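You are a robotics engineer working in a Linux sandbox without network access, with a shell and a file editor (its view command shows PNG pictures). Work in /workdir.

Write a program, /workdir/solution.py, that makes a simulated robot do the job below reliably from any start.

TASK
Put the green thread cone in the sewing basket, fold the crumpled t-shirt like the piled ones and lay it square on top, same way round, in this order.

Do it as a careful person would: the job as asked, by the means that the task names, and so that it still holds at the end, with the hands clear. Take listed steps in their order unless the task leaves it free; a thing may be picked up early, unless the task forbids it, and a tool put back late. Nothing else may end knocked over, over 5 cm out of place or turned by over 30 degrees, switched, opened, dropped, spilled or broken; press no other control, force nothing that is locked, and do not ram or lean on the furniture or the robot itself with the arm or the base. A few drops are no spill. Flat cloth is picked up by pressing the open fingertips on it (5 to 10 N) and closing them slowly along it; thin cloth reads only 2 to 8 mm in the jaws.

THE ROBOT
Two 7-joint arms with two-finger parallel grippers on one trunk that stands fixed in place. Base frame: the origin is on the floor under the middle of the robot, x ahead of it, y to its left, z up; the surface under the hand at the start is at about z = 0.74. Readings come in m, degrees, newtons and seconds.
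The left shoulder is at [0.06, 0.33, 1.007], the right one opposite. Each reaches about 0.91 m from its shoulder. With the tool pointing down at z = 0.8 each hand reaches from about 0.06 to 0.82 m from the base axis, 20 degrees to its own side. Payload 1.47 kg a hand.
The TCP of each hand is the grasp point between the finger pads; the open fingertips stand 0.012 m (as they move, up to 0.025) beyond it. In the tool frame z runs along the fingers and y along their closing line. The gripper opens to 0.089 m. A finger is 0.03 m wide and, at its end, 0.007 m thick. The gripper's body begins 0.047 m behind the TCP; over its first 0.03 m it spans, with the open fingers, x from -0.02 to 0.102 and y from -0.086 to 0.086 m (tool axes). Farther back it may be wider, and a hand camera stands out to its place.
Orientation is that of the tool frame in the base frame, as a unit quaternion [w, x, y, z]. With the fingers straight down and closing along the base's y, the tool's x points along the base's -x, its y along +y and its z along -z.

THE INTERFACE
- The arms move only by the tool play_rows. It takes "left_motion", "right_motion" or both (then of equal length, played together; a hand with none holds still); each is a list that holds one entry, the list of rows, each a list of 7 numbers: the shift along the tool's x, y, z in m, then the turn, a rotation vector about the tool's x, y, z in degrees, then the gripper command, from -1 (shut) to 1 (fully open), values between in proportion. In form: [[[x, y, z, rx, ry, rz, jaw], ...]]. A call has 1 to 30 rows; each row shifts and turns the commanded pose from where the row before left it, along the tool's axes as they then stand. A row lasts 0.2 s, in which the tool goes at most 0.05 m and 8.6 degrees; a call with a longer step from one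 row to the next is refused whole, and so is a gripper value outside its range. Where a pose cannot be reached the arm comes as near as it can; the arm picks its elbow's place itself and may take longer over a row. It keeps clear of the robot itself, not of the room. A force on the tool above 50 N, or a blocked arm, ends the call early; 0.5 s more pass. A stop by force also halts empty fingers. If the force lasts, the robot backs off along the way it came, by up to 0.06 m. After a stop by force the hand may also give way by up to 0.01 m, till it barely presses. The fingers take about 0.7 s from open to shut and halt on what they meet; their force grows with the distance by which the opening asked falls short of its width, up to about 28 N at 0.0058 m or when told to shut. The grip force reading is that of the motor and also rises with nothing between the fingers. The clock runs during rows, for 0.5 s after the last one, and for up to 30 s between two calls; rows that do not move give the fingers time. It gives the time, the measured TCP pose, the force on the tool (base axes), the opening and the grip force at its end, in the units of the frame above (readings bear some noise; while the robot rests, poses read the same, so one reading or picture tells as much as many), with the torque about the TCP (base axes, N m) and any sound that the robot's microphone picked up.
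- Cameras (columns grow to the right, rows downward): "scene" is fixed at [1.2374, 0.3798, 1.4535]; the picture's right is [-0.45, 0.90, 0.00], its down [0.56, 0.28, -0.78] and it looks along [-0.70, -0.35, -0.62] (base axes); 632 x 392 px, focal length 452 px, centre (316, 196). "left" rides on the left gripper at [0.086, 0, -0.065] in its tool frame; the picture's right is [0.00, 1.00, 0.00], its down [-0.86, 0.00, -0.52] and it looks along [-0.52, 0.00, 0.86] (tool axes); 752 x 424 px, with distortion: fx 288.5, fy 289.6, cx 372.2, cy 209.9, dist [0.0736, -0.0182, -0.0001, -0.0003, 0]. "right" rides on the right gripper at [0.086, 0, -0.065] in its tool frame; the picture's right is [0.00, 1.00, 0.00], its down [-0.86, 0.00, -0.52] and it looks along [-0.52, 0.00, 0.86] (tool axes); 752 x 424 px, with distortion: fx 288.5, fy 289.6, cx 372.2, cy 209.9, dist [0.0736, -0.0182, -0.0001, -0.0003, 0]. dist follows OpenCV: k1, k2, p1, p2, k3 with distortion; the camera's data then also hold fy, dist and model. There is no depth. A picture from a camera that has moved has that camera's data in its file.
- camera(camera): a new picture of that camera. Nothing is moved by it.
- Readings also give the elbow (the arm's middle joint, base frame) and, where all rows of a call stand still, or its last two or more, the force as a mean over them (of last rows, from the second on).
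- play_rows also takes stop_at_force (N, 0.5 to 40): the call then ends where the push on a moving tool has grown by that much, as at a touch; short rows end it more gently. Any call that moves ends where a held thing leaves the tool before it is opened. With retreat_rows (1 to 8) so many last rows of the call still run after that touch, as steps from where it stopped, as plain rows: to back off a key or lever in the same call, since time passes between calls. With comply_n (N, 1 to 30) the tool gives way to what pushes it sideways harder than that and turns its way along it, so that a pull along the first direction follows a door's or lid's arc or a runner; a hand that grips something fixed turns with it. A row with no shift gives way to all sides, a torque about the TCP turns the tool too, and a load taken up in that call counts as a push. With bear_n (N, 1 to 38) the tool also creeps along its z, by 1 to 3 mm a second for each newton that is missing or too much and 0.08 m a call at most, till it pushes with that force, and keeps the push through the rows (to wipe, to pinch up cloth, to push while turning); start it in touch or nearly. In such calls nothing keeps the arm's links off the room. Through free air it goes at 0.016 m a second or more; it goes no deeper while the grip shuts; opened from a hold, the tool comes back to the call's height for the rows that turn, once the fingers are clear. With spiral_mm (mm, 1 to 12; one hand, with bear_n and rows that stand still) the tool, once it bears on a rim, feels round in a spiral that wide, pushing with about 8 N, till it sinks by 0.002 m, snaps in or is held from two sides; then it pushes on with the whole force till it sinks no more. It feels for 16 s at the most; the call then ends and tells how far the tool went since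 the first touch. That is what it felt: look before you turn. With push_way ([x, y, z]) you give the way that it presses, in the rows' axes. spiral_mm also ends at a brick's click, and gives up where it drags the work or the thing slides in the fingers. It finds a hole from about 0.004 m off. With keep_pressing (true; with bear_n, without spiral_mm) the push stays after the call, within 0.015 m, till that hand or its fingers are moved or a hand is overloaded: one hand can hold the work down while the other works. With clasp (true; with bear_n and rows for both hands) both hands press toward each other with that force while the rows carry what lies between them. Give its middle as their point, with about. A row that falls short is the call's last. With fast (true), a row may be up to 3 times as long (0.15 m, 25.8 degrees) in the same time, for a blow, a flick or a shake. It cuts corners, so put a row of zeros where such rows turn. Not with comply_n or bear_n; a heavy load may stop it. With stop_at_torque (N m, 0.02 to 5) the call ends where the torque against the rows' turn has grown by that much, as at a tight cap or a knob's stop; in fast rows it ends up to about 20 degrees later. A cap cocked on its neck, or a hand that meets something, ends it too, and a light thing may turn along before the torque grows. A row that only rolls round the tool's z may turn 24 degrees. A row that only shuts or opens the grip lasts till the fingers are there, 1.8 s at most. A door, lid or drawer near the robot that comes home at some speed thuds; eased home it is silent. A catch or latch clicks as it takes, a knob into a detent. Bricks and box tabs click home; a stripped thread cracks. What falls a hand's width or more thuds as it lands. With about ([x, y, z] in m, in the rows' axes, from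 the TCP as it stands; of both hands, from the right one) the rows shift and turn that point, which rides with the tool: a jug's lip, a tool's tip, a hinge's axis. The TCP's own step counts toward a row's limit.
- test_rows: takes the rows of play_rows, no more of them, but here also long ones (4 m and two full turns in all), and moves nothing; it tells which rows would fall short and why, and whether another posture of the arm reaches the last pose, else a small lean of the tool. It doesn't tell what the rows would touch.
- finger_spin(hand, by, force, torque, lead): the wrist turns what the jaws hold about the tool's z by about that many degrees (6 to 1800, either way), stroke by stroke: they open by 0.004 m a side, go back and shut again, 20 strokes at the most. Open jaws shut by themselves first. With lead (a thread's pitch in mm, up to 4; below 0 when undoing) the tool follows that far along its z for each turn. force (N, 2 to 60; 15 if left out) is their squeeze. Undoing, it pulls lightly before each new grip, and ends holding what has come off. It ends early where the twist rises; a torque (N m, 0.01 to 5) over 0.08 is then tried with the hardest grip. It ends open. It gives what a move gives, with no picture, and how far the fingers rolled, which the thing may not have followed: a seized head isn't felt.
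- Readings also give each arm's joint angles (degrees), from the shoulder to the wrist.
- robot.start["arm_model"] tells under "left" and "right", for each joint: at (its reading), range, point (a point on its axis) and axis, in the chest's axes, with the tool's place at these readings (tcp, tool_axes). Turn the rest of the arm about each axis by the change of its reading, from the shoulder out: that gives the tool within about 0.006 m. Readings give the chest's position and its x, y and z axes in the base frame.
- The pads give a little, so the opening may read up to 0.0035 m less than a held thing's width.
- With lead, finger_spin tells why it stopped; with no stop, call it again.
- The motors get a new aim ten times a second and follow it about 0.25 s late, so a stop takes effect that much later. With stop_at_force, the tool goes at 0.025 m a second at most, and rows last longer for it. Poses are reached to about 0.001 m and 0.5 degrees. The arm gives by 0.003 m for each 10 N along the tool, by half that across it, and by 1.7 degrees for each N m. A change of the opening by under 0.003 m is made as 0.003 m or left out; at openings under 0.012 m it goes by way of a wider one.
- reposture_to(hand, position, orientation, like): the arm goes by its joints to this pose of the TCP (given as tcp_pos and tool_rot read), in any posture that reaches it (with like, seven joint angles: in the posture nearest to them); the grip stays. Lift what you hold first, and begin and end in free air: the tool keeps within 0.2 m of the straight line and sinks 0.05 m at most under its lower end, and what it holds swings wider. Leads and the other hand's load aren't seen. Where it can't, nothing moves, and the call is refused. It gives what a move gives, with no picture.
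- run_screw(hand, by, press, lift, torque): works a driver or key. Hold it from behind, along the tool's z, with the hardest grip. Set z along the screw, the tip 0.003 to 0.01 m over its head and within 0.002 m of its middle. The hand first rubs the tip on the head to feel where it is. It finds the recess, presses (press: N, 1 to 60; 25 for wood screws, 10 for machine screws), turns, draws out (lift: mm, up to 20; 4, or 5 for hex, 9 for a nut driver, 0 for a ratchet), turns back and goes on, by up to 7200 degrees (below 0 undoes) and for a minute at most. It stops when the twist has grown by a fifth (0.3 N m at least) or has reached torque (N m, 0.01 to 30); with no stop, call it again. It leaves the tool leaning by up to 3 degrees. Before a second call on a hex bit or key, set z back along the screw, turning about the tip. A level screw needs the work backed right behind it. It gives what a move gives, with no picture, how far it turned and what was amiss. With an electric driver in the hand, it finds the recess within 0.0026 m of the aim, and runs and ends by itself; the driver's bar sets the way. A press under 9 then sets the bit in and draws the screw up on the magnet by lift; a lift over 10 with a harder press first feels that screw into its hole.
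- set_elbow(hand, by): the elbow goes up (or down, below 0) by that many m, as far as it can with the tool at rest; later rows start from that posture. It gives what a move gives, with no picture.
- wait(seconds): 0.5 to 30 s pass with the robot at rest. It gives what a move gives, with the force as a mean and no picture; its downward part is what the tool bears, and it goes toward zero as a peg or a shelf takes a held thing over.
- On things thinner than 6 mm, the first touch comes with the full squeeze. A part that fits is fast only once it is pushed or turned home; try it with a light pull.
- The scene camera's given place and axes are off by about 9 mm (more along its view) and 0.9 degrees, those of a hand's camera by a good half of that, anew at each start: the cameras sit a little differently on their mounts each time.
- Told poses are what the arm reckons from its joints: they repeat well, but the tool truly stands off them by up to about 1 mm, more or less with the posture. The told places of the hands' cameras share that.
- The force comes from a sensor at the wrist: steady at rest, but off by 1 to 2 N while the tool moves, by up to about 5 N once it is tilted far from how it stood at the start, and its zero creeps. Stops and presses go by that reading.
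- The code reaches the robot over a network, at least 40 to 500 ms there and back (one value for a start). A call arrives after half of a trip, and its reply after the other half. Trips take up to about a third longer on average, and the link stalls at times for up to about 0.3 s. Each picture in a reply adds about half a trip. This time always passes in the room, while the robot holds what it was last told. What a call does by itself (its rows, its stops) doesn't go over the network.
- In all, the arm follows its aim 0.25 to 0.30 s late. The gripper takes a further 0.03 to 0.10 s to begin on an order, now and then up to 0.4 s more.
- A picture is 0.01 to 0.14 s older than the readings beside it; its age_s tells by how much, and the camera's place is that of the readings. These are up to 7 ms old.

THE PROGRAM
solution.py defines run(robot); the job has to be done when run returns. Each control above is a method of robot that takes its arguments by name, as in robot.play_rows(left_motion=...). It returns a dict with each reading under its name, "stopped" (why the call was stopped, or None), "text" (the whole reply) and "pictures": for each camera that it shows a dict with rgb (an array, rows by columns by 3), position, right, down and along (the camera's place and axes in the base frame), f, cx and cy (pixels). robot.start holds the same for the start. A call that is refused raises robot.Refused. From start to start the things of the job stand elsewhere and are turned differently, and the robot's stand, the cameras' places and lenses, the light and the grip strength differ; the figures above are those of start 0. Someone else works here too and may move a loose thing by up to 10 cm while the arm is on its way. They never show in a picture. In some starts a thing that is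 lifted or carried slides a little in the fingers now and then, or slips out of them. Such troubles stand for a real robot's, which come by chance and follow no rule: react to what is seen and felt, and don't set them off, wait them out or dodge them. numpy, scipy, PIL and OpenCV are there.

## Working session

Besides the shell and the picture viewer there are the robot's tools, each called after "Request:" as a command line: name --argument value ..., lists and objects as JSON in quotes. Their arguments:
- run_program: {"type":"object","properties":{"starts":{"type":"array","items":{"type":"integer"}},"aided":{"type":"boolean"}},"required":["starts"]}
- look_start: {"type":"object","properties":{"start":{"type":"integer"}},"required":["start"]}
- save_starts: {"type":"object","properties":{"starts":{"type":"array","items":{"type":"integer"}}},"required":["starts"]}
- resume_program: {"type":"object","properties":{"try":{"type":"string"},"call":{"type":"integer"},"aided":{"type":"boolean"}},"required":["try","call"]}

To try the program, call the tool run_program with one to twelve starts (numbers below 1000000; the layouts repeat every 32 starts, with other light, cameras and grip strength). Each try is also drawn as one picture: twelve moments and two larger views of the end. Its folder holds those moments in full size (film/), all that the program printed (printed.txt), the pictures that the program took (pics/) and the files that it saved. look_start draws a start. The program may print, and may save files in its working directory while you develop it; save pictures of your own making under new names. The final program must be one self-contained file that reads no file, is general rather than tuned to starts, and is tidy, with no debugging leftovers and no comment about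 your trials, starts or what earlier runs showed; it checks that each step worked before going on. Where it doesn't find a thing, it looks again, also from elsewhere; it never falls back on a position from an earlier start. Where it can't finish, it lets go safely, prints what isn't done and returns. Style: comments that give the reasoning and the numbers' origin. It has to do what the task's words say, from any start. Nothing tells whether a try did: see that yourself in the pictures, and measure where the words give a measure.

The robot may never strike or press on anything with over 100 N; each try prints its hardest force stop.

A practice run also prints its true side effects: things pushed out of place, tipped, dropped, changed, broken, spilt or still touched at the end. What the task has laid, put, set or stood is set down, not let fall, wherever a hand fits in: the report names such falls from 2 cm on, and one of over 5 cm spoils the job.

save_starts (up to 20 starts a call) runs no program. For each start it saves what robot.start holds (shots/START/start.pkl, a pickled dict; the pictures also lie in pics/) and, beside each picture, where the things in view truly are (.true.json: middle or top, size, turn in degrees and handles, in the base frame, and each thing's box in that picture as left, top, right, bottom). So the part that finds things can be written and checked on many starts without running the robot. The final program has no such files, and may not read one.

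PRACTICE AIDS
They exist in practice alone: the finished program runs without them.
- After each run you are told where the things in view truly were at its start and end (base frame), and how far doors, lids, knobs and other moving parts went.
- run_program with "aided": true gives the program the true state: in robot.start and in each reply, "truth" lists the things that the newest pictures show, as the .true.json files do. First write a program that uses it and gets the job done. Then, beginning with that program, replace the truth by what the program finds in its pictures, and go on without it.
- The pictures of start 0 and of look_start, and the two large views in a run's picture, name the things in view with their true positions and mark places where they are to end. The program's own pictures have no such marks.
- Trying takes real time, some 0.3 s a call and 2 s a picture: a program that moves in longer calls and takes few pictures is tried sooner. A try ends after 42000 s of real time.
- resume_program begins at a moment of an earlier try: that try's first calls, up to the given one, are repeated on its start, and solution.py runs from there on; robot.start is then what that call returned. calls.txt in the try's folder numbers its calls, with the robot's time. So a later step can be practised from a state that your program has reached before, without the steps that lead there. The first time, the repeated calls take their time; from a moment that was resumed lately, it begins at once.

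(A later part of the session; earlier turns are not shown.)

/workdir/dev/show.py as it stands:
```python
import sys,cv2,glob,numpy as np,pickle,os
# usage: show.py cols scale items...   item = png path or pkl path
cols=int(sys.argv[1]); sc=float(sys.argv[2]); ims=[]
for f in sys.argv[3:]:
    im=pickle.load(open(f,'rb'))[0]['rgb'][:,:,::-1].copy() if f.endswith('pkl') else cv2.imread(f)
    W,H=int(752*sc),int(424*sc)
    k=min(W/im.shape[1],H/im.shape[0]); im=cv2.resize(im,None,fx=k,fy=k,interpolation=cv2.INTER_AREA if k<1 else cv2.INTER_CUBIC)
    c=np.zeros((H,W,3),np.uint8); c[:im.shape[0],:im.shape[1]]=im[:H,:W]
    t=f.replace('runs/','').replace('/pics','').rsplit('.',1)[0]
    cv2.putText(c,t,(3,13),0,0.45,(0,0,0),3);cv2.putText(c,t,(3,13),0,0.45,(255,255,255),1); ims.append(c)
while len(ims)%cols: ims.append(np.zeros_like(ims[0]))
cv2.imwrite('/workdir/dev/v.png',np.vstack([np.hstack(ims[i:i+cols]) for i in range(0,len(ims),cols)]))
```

Request:
resume_program --try "012_start3" --call 232 --aided true

```text
start 3: the program ran to its end; ended at 502 s after 38 calls; force stops 0; side effects: tee pile was pushed out of place; picture: runs/015_start3/film.png
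truly, at the start (base frame, m): green thread cone middle [0.373, -0.266, 0.783], turned 61.0 degrees; tee basket top [0.499, 0.402, 0.744], turned -120.0 degrees; yellow t-shirt middle [0.598, -0.012, 0.764], its own corners (two of the hem, then the upper outer ends) [[0.586, 0.017, 0.741], [0.577, -0.007, 0.741], [0.628, -0.057, 0.741], [0.515, -0.007, 0.747]], the middle of its top edge [0.658, -0.003, 0.75], 23% lying open; sewing basket middle [0.499, 0.402, 0.765], turned -120.0 degrees
truly, at the end (base frame, m): green thread cone middle [0.496, 0.407, 0.787], turned 136.0 degrees; tee basket top [0.5, 0.402, 0.744], turned -120.0 degrees; yellow t-shirt middle [0.65, -0.246, 0.798], its own corners (two of the hem, then the upper outer ends) [[0.734, -0.168, 0.762], [0.682, -0.314, 0.801], [0.69, -0.254, 0.795], [0.724, -0.207, 0.783]], the middle of its top edge [0.747, -0.268, 0.786], 30% lying open; folded yellow t-shirt middle [0.652, -0.256, 0.771], turned -96.0 degrees; folded yellow t-shirt middle [0.661, -0.268, 0.75], turned -99.0 degrees; sewing basket middle [0.5, 0.402, 0.765], turned -120.0 degrees
```

```bash
cd /workdir && d=$(ls -d runs/*|tail -1); grep -v came $d/log.txt|cut -c1-130 | tail -45; cat $d/printed.txt | tail; python3 dev/show.py 3 0.72 $(ls $d/*.pkl|tail -7)
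```

```text
1 wait run:1533 t=417.3 r=1
resumed 012_start3:232
   STRIP [0.511 0.005] -0.9 length 0.214 width 0.191
4 play go_alone:712 t=421.0 r=2 l[0.42  0.38  1.065] F[-0.3  0.2  0. ] w0.0887 j[ -8 -22   0 123   0  80  17] r[0.608 0.004 0.826]
5 play spin_one:1586 t=422.7 r=11 r[0.608 0.005 0.786] F[ 0.2 -0.8  0.7] w0.0887 j[32 45 -2 81  1 53 89]
6 play spin_one:1587 t=424.9 r=25 r[0.609 0.005 0.762] F[-0.2 -1.1  3.2] w0.0887 j[33 48 -2 81  2 51 89] 
   !! stopped in row 1 (right hand): the force on the tool changed by as much as was asked; the commanded pose now lies on the row
7 play spin_one:1590 t=431.6 r=81 r[0.499 0.02  0.762] F[ 0.5 -0.2  3.4] w0.0887 j[  8  39  34 105 -30  44 -63]
8 play spin_one:1591 t=433.5 r=10 r[0.499 0.019 0.843] F[ 0.  -0.7  0.6] w0.0887 j[  5  31  39 104 -24  54 -67]
10 play go_alone:712 t=440.4 r=4 l[0.42  0.38  1.065] F[-0.1  0.1 -0.1] w0.0887 j[ -8 -22   0 123   0  80  17] r[ 0.64  -0.514  0.
11 play go_alone:712 t=441.8 r=1 l[0.42  0.381 1.065] F[-0.2  0.1  0.1] w0.0887 j[ -8 -22   0 123   0  80  17] r[ 0.645 -0.533  0.
12 play slide_pile:1601 t=443.9 r=1 r[ 0.645 -0.533  0.76 ] F[ 0.1 -0.9  0.7] w0.0887 j[-22  45   0  86  13  52  70]
13 play slide_pile:1602 t=451.0 r=6 r[ 0.624 -0.393  0.884] F[-0.1 -0.8  0.7] w0.0887 j[-11  23   1 101  11  57  84]
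15 play go_alone:712 t=455.1 r=2 l[0.42  0.38  1.065] F[-0.1  0.3  0. ] w0.0887 j[ -8 -22   0 123   0  80  17] r[ 0.59  -0.254  1.
18 play go_alone:712 t=459.0 r=2 l[0.42  0.38  1.065] F[ 0.   0.1 -0.1] w0.0887 j[ -8 -22   0 123   0  80  17] r[0.44  0.018 1.071
19 repo untwist:288 t=460.5 r=1 r[0.441 0.02  1.072] F[ 0.1 -1.   0.2] w0.0887 j[ 34  -3  13 107 -14  64  52]
   STRIP [0.593 0.018] 176.5 length 0.214 width 0.193
   PAIR [14, 13] (27, [([-1.0, -10.0, 266.0], [-1.0, -10.0, 266.0]), ([-0.0, -0.0, 86.0], [-0.0, -0.0, 86.0])])
23 play pinch:788 t=465.6 r=7 l[0.598 0.088 0.786] F[0.  0.1 0. ] w0.0495 j[ 10  35  14 102   2  41 105] r[ 0.59  -0.053  0.786] F
24 play press:782 t=467.1 r=16 l[0.599 0.087 0.771] F[-1.5  0.5  7.9] w0.0505 j[ 10  37  13 102   2  39 105] r[ 0.591 -0.053  0.77
25 play pinch:795 t=468.9 r=25 l[0.579 0.088 0.774] F[ 2.2 -0.1  8.8] w0.0040 j[ 10  33  14 108   3  36 106] r[ 0.572 -0.051  0.77
26 play lay_two:1626 t=472.4 r=44 l[0.426 0.103 1.019] F[ 0.  -0.4 -0.5] w0.0032 j[  7 -13  19 123  14  67 107] r[ 0.416 -0.048  1
28 play lay_two:1631 t=478.0 r=51 l[ 0.728 -0.18   1.01 ] F[-0.1 -0.1 -0.3] w0.0027 j[ 29  52  14  55 -11  28 125] r[ 0.722 -0.336
29 play lay_two:1632 t=481.9 r=54 l[ 0.553 -0.167  0.819] F[ 0.1 -0.3  0.1] w0.0027 j[ 82  49 -42 104 -24  -2 169] r[ 0.538 -0.317
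30 play release:806 t=484.1 r=16 l[ 0.519 -0.155  0.912] F[ 0.   0.  -0.1] w0.0295 j[ 96  36 -52 113  -9   5 152] r[ 0.502 -0.321 
32 play go_alone:712 t=488.2 r=2 l[0.419 0.381 1.064] F[-0.3  0.  -0.1] w0.0885 j[ 78 -57 -52 119 -42 100  59] r[ 0.591 -0.254  1.
33 repo untwist:288 t=494.6 r=4 r[ 0.591 -0.254  1.052] F[ 0.2 -0.7  0.2] w0.0887 j[ 18  -2  -8 111  -4  53  11]
34 repo untwist:288 t=497.2 r=2 l[0.42  0.381 1.065] F[-0.1 -0.1  0. ] w0.0885 j[ -8 -23   0 123   0  79  17]
37 play final_looks:1572 t=501.8 r=2 r[ 0.666 -0.042  0.884] F[ 0.1 -0.6  0.6] w0.0887 j[ 33  53   7  56 -40  83 -43]
```

View /workdir/dev/v.png

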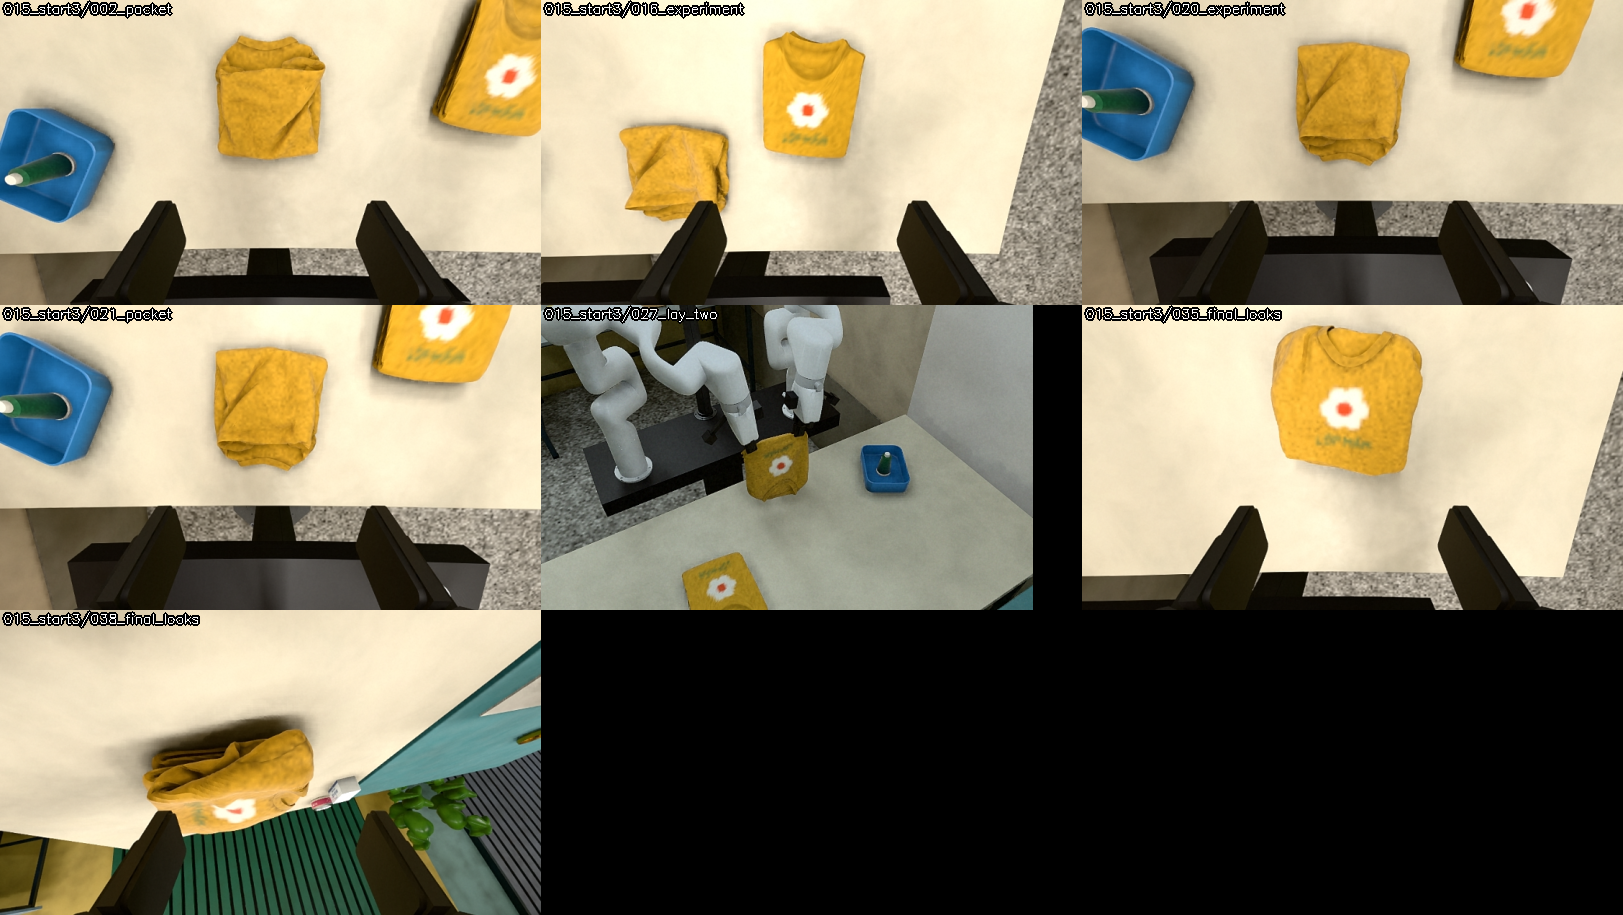

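View /workdir/runs/015_start3/film.png

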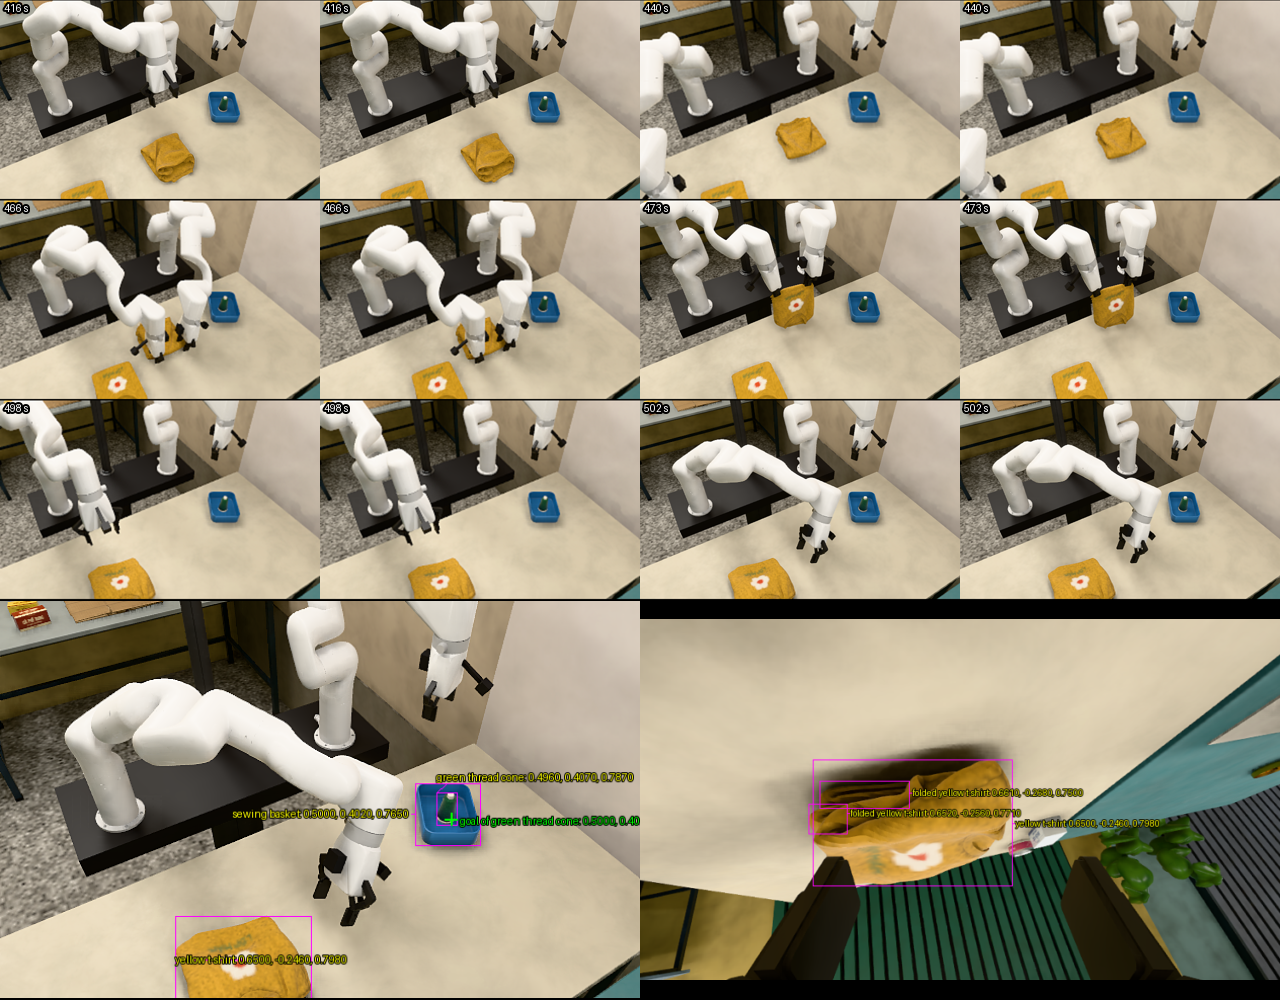

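```bash
cd /workdir && cat src/a_core.py src/b_see.py
```

```text
"""Put the thread cone in the basket, then spread, fold and pile the t-shirt."""
import itertools

import cv2
import numpy as np
from scipy.ndimage import gaussian_filter1d
from scipy.optimize import least_squares
from scipy.spatial import cKDTree
from scipy.spatial.transform import Rotation

HANDS = ("left", "right")
SIDE = {"left": 1.0, "right": -1.0}
OTHER = {"left": "right", "right": "left"}
SHOULDER = {h: np.array([0.06, 0.33 * SIDE[h], 1.007]) for h in HANDS}
OPEN = 0.089          # widest opening of the jaws
TIP = 0.025           # fingertips beyond the TCP at openings under about 0.05 m
# The arm, from robot.start["arm_model"]: the wrist centre lies 0.247 m behind
# the TCP and 0.076 m to the side of the tool's axis. Stretched out it is
# 0.649 m from the shoulder, folded up 0.14 m; a margin is kept at both ends.
WRIST_BACK, WRIST_SIDE, SPAN_MIN, SPAN_MAX = 0.247, 0.076, 0.21, 0.625
UPPER_ARM, FOREARM = 0.298, 0.351


class Trouble(Exception):
    """A step did not work out; the caller may look again and retry."""


# ------------------------------------------------------------------ geometry

def unit(v):
    v = np.asarray(v, float)
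    return v / max(np.linalg.norm(v), 1e-9)


def perp(v):
    """v turned a quarter turn to the left."""
    return np.array([-v[1], v[0]])


def heading(v):
    return np.degrees(np.arctan2(v[1], v[0]))


def direction(degrees):
    return np.array([np.cos(np.radians(degrees)), np.sin(np.radians(degrees))])


def dist(a, b):
    return float(np.linalg.norm(np.subtract(a, b)))


def wrap(degrees):
    return (degrees + 180.0) % 360.0 - 180.0


# A pose is seven numbers: the point between the fingertips (x, y, z), the lean
# of the fingers from straight down toward +x and +y and the yaw (degrees), and
# the opening. At yaw 180 the jaws close along y and the camera is on the far
# side; that is also the middle of the last joint's range.
XY, Z, LEAN, YAW, GAP = slice(0, 2), 2, slice(3, 5), 5, 6


def pose(xy, z, yaw, lean=(0.0, 0.0), gap=0.0):
    return np.array([xy[0], xy[1], z, lean[0], lean[1], yaw, gap], float)


def changed(s, xy=None, z=None, yaw=None, lean=None, gap=None):
    s = s.copy()
    for part, value in ((XY, xy), (Z, z), (YAW, yaw), (LEAN, lean), (GAP, gap)):
        if value is not None:
            s[part] = value
    return s


def tilt(lean):
    return cv2.Rodrigues(np.radians([lean[1], -lean[0], 0.0]))[0]


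def axes(s):
    """The tool's axes as columns."""
    c, n = direction(s[YAW])
    return tilt(s[LEAN]) @ np.array([[-c, -n, 0.0], [-n, c, 0.0], [0.0, 0.0, -1.0]])


def tcp(s):
    return s[:3] - TIP * axes(s)[:, 2]


def backed(s, by):
    """The pose drawn back along the fingers."""
    s = s.copy()
    s[:3] -= by * axes(s)[:, 2]
    return s


def azimuth(hand, s):
    """The way that the arm points, seen from above."""
    return heading((backed(s, WRIST_BACK)[:3] - SHOULDER[hand])[:2])


def span(hand, s):
    """Distance from the shoulder to the wrist centre."""
    along = axes(s)[:, 2]
    w = s[:3] - (TIP + WRIST_BACK) * along - SHOULDER[hand]
    ahead = w @ along
    return float(np.hypot(ahead, np.linalg.norm(w - ahead * along) - WRIST_SIDE))


def reachable(hand, s):
    return SPAN_MIN <= span(hand, s) <= SPAN_MAX


def within_reach(hand, s):
    """The pose, its fingers leant away from (or toward) the shoulder as far as the reach asks."""
    out = unit(s[XY] - SHOULDER[hand][:2])
    sign = 1.0 if span(hand, s) > SPAN_MAX else -1.0
    for extra in np.arange(0.0, 80.0, 2.0):
        t = changed(s, lean=s[LEAN] + sign * extra * out)
        if reachable(hand, t):
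            return t
    raise Trouble("a place is out of the %s arm's reach" % hand)


def far_out(hand, xy, z):
    """Whether a hand would have to lean by more than 70 degrees to get to a place."""
    return span(hand, pose(xy, z, 180.0, 70 * unit(xy - SHOULDER[hand][:2]))) > SPAN_MAX - 0.005


def yaw_strain(hand, s):
    """Roughly the last joint's angle; it ends at 175 degrees either way."""
    return abs(s[YAW] - 180.0 - azimuth(hand, s))


def yaws_closing_along(hand, xy, way):
    """The yaws, nearest to the middle of the range first, at which the jaws close along way."""
    middle = 180.0 + heading(np.asarray(xy) - SHOULDER[hand][:2])
    first = middle + wrap(2 * (heading(way) - 90.0 - middle)) / 2
    second = first + (180.0 if first < middle else -180.0)
    return [yaw for yaw in (first, second) if abs(yaw - middle) < 155.0]


def finger_drop(s):
    """How far the lowest corner of a finger (0.03 m wide, 0.007 m thick) is under the pose's point."""
    R = axes(s)
    return 0.015 * abs(R[2, 0]) + (s[GAP] / 2 + 0.007) * abs(R[2, 1])


def hand_points(s):
    """Corners of the fingertips, then of the gripper's body and of its camera, from the data sheet."""
    outer, half = s[GAP] / 2 + 0.007, 0.05 + s[GAP] * 0.4
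    corners = [(x, y, TIP) for x in (-0.012, 0.012) for y in (-outer, outer)]
    corners += [(x, y, -0.047) for x in (-0.02, 0.03) for y in (-half, 0.0, half)]
    corners += [(x, y, z) for x in (0.065, 0.102) for y in (-0.022, 0.022) for z in (-0.047, -0.085)]
    return tcp(s) + np.array(corners) @ axes(s).T


# The hand as a chain of balls in the tool's axes: x, y, z and radius.
HAND_BALLS = np.array([(0, 0, 0.01, 0.022), (0, 0, -0.03, 0.03), (0, 0.04, -0.07, 0.032), (0, -0.04, -0.07, 0.032),
                       (0.085, 0, -0.068, 0.03), (0.06, 0, -0.12, 0.025), (0, 0, -0.12, 0.055),
                       (0, 0, -0.18, 0.055), (0, 0, -0.25, 0.06)])


def arm_balls(hand, s):
    """Middles and radii of balls that cover hand and forearm, with the elbow up."""
    R, point = axes(s), tcp(s)
    wrist = point - WRIST_BACK * R[:, 2]
    back = SHOULDER[hand] - wrist
    wrist = wrist + WRIST_SIDE * unit(back - (back @ R[:, 2]) * R[:, 2])
    out, length = unit(wrist - SHOULDER[hand]), np.clip(dist(wrist, SHOULDER[hand]), 0.1, 0.645)
    ahead = (UPPER_ARM ** 2 - FOREARM ** 2 + length ** 2) / (2 * length)
    rise = np.sqrt(max(UPPER_ARM ** 2 - ahead ** 2, 0.0))
    elbow = SHOULDER[hand] + ahead * out + rise * unit((0, 0, 1) - out[2] * out)
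    middles = np.vstack([point + HAND_BALLS[:, :3] @ R.T, np.linspace(wrist, elbow, 6)])
    return middles, np.r_[HAND_BALLS[:, 3], [0.06] * 6]


def gap_between(a, b):
    """Free space between two sets of balls."""
    return float((np.linalg.norm(a[0][:, None] - b[0][None], axis=2) - a[1][:, None] - b[1][None]).min())


# -------------------------------------------------------------------- motion

class Arms:
    """Moves the hands through poses and keeps track of what was commanded."""

    def __init__(self, robot):
        self.robot = robot
        self.reading = robot.start
        self.at = {}
        for hand in HANDS:
            self.at[hand] = self.measured(hand, self.width(hand) if self.width(hand) > 0.012 else 0.0)

    def width(self, hand):
        return self.reading[hand + "_gripper_width"]

    def force(self, hand):
        return np.array(self.reading[hand + "_force"], float)

    def holds(self, hand):
        """Empty jaws read 0.0000 m when shut, the thinnest hold of cloth 0.0015 m."""
        return self.at[hand][GAP] == 0.0 and self.width(hand) > 0.0006

    def measured(self, hand, gap):
        w, x, y, z = self.reading[hand + "_tool_rot"]
        R = Rotation.from_quat([x, y, z, w]).as_matrix()
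        along = R[:, 2]
        lean = unit(along[:2]) * np.degrees(np.arctan2(np.hypot(*along[:2]), -along[2]))
        tip = np.array(self.reading[hand + "_tcp_pos"]) + TIP * along
        s = pose(tip, tip[2], heading(-(tilt(lean).T @ R)[:2, 0]), lean, gap)
        # Of the yaws that differ by whole turns, the last joint tells the true one.
        near = 180.0 + azimuth(hand, s) + SIDE[hand] * self.reading[hand + "_joint angles"][6]
        s[YAW] = near + wrap(s[YAW] - near)
        return s

    def picture(self, camera):
        return self.robot.camera(camera=camera)["pictures"][camera]

    def steps(self, paths, step, turn):
        """Poses for each row; both hands pass their waypoints together."""
        rows = {h: [self.at[h]] for h in paths}
        for goals in zip(*paths.values()):
            moves = {h: goal - rows[h][-1] for h, goal in zip(paths, goals)}
            count = 1
            for move in moves.values():
                angle = np.hypot(np.linalg.norm(move[LEAN]), move[YAW]) + 0.3 * np.linalg.norm(move[LEAN])
                length = np.linalg.norm(move[:3]) + TIP * np.radians(np.linalg.norm(move[LEAN]))
                count = max(count, int(np.ceil(max(length / step, angle / turn) - 1e-6)))
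            for hand, move in moves.items():
                first = rows[hand][-1]
                rows[hand] += [first + move * k / count for k in range(1, count + 1)]
        return rows

    @staticmethod
    def encode(poses):
        rows = []
        for a, b in zip(poses, poses[1:]):
            R = axes(a)
            spin = np.degrees(Rotation.from_matrix(R.T @ axes(b)).as_rotvec())
            jaw = np.clip(2 * b[GAP] / OPEN - 1, -1, 1)
            rows.append([float(v) for v in (*(R.T @ (tcp(b) - tcp(a))), *spin, jaw)])
        return [rows]

    def apart(self, **paths):
        """The least free space between the arms on these paths."""
        rows = self.steps(paths, 0.04, 20.0)
        count = len(next(iter(rows.values())))
        left, right = (rows.get(h, [self.at[h]] * count)[1:] for h in HANDS)
        return min(gap_between(arm_balls("left", a), arm_balls("right", b)) for a, b in zip(left, right))

    def feasible(self, **paths):
        """Whether the arms stay apart on these paths and the robot finds no fault with them."""
        if self.apart(**paths) < 0.005:
            return False
        rows = self.steps(paths, 0.12, 30.0)
        try:
            reply = self.robot.test_rows(**{h + "_motion": self.encode(r[:31]) for h, r in rows.items()})
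        except self.robot.Refused:
            return False
        return "short" not in reply["text"]

    def move(self, step=0.045, turn=8.0, touch=None, **paths):
        """Play the paths. With touch (N) a contact ends the move, and True is returned."""
        rows = self.steps(paths, step, turn)
        count = len(next(iter(rows.values()))) - 1
        options = {"stop_at_force": touch} if touch else {}
        for first in range(0, count, 30):
            part = {h: r[first:first + 31] for h, r in rows.items()}
            self.reading = self.robot.play_rows(**{h + "_motion": self.encode(r) for h, r in part.items()}, **options)
            stopped = self.reading["stopped"]
            short = "out of reach" in self.reading["text"]
            for hand, poses in part.items():
                gap = poses[-1][GAP]
                if stopped or short:
                    gap = min(poses, key=lambda s: dist(tcp(s), self.reading[hand + "_tcp_pos"]))[GAP]
                self.at[hand] = self.measured(hand, gap) if stopped or short else poses[-1]
            if stopped and touch and "as much as was asked" in stopped:
                return True
            if stopped:
                raise Trouble(stopped)
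            if short and any(dist(self.at[h][:3], p[-1][:3]) > 0.008 for h, p in part.items()):
                raise Trouble("an arm fell short of its goal")
        return False

    def untwist(self, hand):
        """With the upper arm upright, joints 1 and 3 drift against each other, and in time run into their ends."""
        if abs(self.reading[hand + "_joint angles"][2]) > 18:
            self.reset(hand, self.at[hand])

    def reset(self, hand, s):
        """Go to a pose by the joints, into the plain posture: elbow up, wrist untwisted."""
        x, y, z, w = Rotation.from_matrix(axes(s)).as_quat()
        like = [-SIDE[hand] * azimuth(hand, s), -10.0, 0.0, 115.0, 0.0, 70.0,
                SIDE[hand] * (s[YAW] - 180.0 - azimuth(hand, s))]
        try:
            self.reading = self.robot.reposture_to(hand=hand, position=[float(v) for v in tcp(s)],
                                                   orientation=[float(v) for v in (w, x, y, z)],
                                                   like=[float(v) for v in like])
        except self.robot.Refused as refusal:
            raise Trouble(str(refusal))
        gap = self.at[hand][GAP]
        self.at[hand] = self.measured(hand, gap) if self.reading["stopped"] else changed(s, gap=gap)


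# -------------------------------------------------------------------- seeing

CELL = 0.002          # side of a cell in the maps of the table; about a pixel from 0.55 m up
ORIGIN = np.array([0.08, -1.05])
SHAPE = (560, 1050)   # cells along x and along y: everything that the arms can get near

# Hue (degrees), least saturation and least brightness (of 255). In pictures
# under all lights the shirts had hue 31-45 and saturation over 165, the table
# saturation under 90.
YELLOW, BLUE, GREEN, RED = (28, 56, 128, 45), (192, 225, 95, 50), (95, 165, 80, 22), (-15, 22, 125, 110)


def to_cell(xy):
    """OpenCV's (column, row) of a place in the maps."""
    return ((np.asarray(xy) - ORIGIN) / CELL)[..., ::-1]


def to_place(cell):
    return np.asarray(cell, float)[..., ::-1] * CELL + ORIGIN


def filled(*polygons):
    mask = np.zeros(SHAPE, np.uint8)
    for polygon in polygons:
        cv2.fillPoly(mask, [np.round(to_cell(polygon) * 8).astype(np.int32)], 1, shift=3)
    return mask > 0


def morph(mask, operation, radius):
    size = 2 * int(round(radius / CELL)) + 1
    disc = cv2.getStructuringElement(cv2.MORPH_ELLIPSE, (size, size))
    return cv2.morphologyEx(mask.astype(np.uint8), operation, disc) > 0


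def outlines(mask, least_area):
    """Outer outlines in the base frame, the largest first, each running anticlockwise seen from above."""
    found = cv2.findContours(mask.astype(np.uint8), cv2.RETR_EXTERNAL, cv2.CHAIN_APPROX_NONE)[0]
    found = [to_place(c[:, 0]) for c in found if cv2.contourArea(c) * CELL ** 2 >= least_area]
    found = [c if cv2.contourArea(c.astype(np.float32), True) > 0 else c[::-1] for c in found]
    return sorted(found, key=area, reverse=True)


def area(polygon):
    return cv2.contourArea(np.asarray(polygon, np.float32))


def middle(polygon):
    m = cv2.moments(np.asarray(polygon, np.float32))
    return np.array([m["m10"], m["m01"]]) / m["m00"]


def depth_in(polygon, xy):
    """Distance from a place to the polygon's edge; below zero outside."""
    return cv2.pointPolygonTest(np.asarray(polygon, np.float32), (float(xy[0]), float(xy[1])), True)


def box_around(polygon):
    """Middle, way of the long side, length and width of the smallest box round a polygon."""
    centre, (a, b), angle = cv2.minAreaRect(np.asarray(polygon, np.float32) * 1000)
    way = direction(angle if a >= b else angle + 90)
    return np.array(centre) / 1000, way, max(a, b) / 1000, min(a, b) / 1000


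def rectangle(centre, way, length, width):
    return np.array([centre + i * way * length / 2 + j * perp(way) * width / 2
                     for i, j in ((1, 1), (-1, 1), (-1, -1), (1, -1))])


def coloured(rgb, colour):
    low, high, saturation, brightness = colour
    hsv = cv2.cvtColor(rgb, cv2.COLOR_RGB2HSV_FULL)
    hue = (hsv[..., 0] * (360 / 256) - low) % 360
    return (hue <= high - low) & (hsv[..., 1] >= saturation) & (hsv[..., 2] >= brightness)


class View:
    """A picture with its camera. fix is the camera's shift and turn on its mount, in its own axes."""

    def __init__(self, picture, fix=np.zeros(6)):
        self.picture = picture
        self.rgb = cv2.GaussianBlur(np.ascontiguousarray(picture["rgb"]), (0, 0), 0.7)
        self.K = np.array([[picture["f"], 0, picture["cx"]], [0, picture.get("fy", picture["f"]), picture["cy"]],
                           [0, 0, 1.0]])
        self.lens = np.array(picture.get("dist", np.zeros(5)), float)
        self.mount(fix)

    def mount(self, fix):
        told = np.array([self.picture[k] for k in ("right", "down", "along")], float).T
        self.position = np.array(self.picture["position"], float) + told @ fix[:3]
        self.axes = told @ cv2.Rodrigues(np.array(fix[3:], float))[0]

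    def pixels(self, points):
        local = (np.asarray(points, float) - self.position) @ self.axes
        ahead = local[..., 2]
        x, y = (local[..., i] / np.maximum(ahead, 1e-3) for i in (0, 1))
        r2 = x * x + y * y
        k1, k2, p1, p2, k3 = self.lens
        gain = 1 + r2 * (k1 + r2 * (k2 + r2 * k3))
        u = self.K[0, 0] * (x * gain + 2 * p1 * x * y + p2 * (r2 + 2 * x * x)) + self.K[0, 2]
        v = self.K[1, 1] * (y * gain + p1 * (r2 + 2 * y * y) + 2 * p2 * x * y) + self.K[1, 2]
        # Far outside the picture the lens formula folds back on itself.
        return np.where((r2 < 3.0)[..., None], np.stack([u, v], -1), -1000.0)

    def rays(self, pixels):
        flat = cv2.undistortPoints(np.asarray(pixels, float).reshape(-1, 1, 2), self.K, self.lens)[:, 0]
        return np.c_[flat, np.ones(len(flat))] @ self.axes.T

    def places(self, pixels, z):
        """Where the pixels' rays meet the level z."""
        rays = self.rays(pixels)
        return self.position[:2] + rays[:, :2] * ((z - self.position[2]) / np.minimum(rays[:, 2:], -1e-3))

    def map(self, z):
        """The picture laid on the level z, black where the camera doesn't see."""
        rows, columns = np.mgrid[:SHAPE[0], :SHAPE[1]]
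        points = np.stack([rows * CELL + ORIGIN[0], columns * CELL + ORIGIN[1], np.full(SHAPE, z)], -1)
        return cv2.remap(self.rgb, self.pixels(points).astype(np.float32), None, cv2.INTER_LINEAR)

    def shows(self, outline, z):
        """Whether an outline is whole: it runs neither along the picture's border nor along a black finger."""
        u, v = self.pixels(np.c_[outline, np.full(len(outline), z)]).T
        rows, columns = self.rgb.shape[:2]
        if u.min() < 5 or v.min() < 5 or u.max() > columns - 6 or v.max() > rows - 6:
            return False
        black = cv2.dilate((self.rgb.max(2) < 45).astype(np.uint8), np.ones((11, 11)))
        return (black[v.astype(int), u.astype(int)] * (v > 0.6 * rows)).sum() < 6

    def blobs(self, colour, least):
        """The pixels of each patch of a colour."""
        count, labels, stats, _ = cv2.connectedComponentsWithStats(coloured(self.rgb, colour).astype(np.uint8))
        return [np.argwhere(labels == k)[:, ::-1].astype(float) for k in range(1, count) if stats[k, 4] >= least]

    def spot(self, colour, near, within):
        """The middle pixel of the largest patch of a colour within so many m of a point, or None."""
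        aim = self.pixels(near)
        reach = within * self.K[0, 0] / dist(near, self.position)
        close = [b for b in self.blobs(colour, 8) if dist(b.mean(0), aim) < reach]
        return max(close, key=len).mean(0) if close else None


def near_edge(rgb, xy):
    """The x of the table's near edge: going from a place toward the robot, where the pale, smooth top ends."""
    column, row = to_cell(xy).astype(int)
    band = np.ascontiguousarray(rgb[:row, column - 150:column + 150])
    hsv = cv2.cvtColor(band, cv2.COLOR_RGB2HSV_FULL)
    pale = (hsv[..., 1] < 110) & (hsv[..., 2] > 70)
    level = np.median(hsv[-60:, :, 2][pale[-60:]])
    top = pale & (hsv[..., 2] > 0.78 * level)
    for colour in (YELLOW, BLUE, GREEN):
        top |= coloured(band, colour)
    off = np.nonzero(top.mean(1) < 0.45)[0]
    return ORIGIN[0] + CELL * (off[-1] if len(off) else 0)


def patches(rgb, colour, least_area):
    """Outlines of a colour in a map; specks are dropped, and seams and shadows closed."""
    mask = morph(coloured(rgb, colour), cv2.MORPH_CLOSE, 0.004)
    return outlines(morph(mask, cv2.MORPH_OPEN, 0.004), least_area)


def mark_on(rgb, outline, colour, least):
    """The middle of what is printed in a colour within an outline, if it has so many cells."""
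    cells = np.argwhere(coloured(rgb, colour) & morph(filled(outline), cv2.MORPH_DILATE, 0.01))
    return to_place(np.median(cells, 0)[::-1]) if len(cells) >= least else None


def words_on(rgb, outline):
    """The middle of the lettering. Its thin green strokes blur into the yellow: they are just the greenest cells."""
    cells = np.argwhere(morph(filled(outline), cv2.MORPH_ERODE, 0.014)
                        & (cv2.cvtColor(rgb, cv2.COLOR_RGB2HSV_FULL)[..., 1] > 110))
    red, green, _ = rgb[tuple(cells.T)].T + 1.0
    return to_place(np.median(cells[np.argsort(green / red)[-100:]], 0)[::-1])
```

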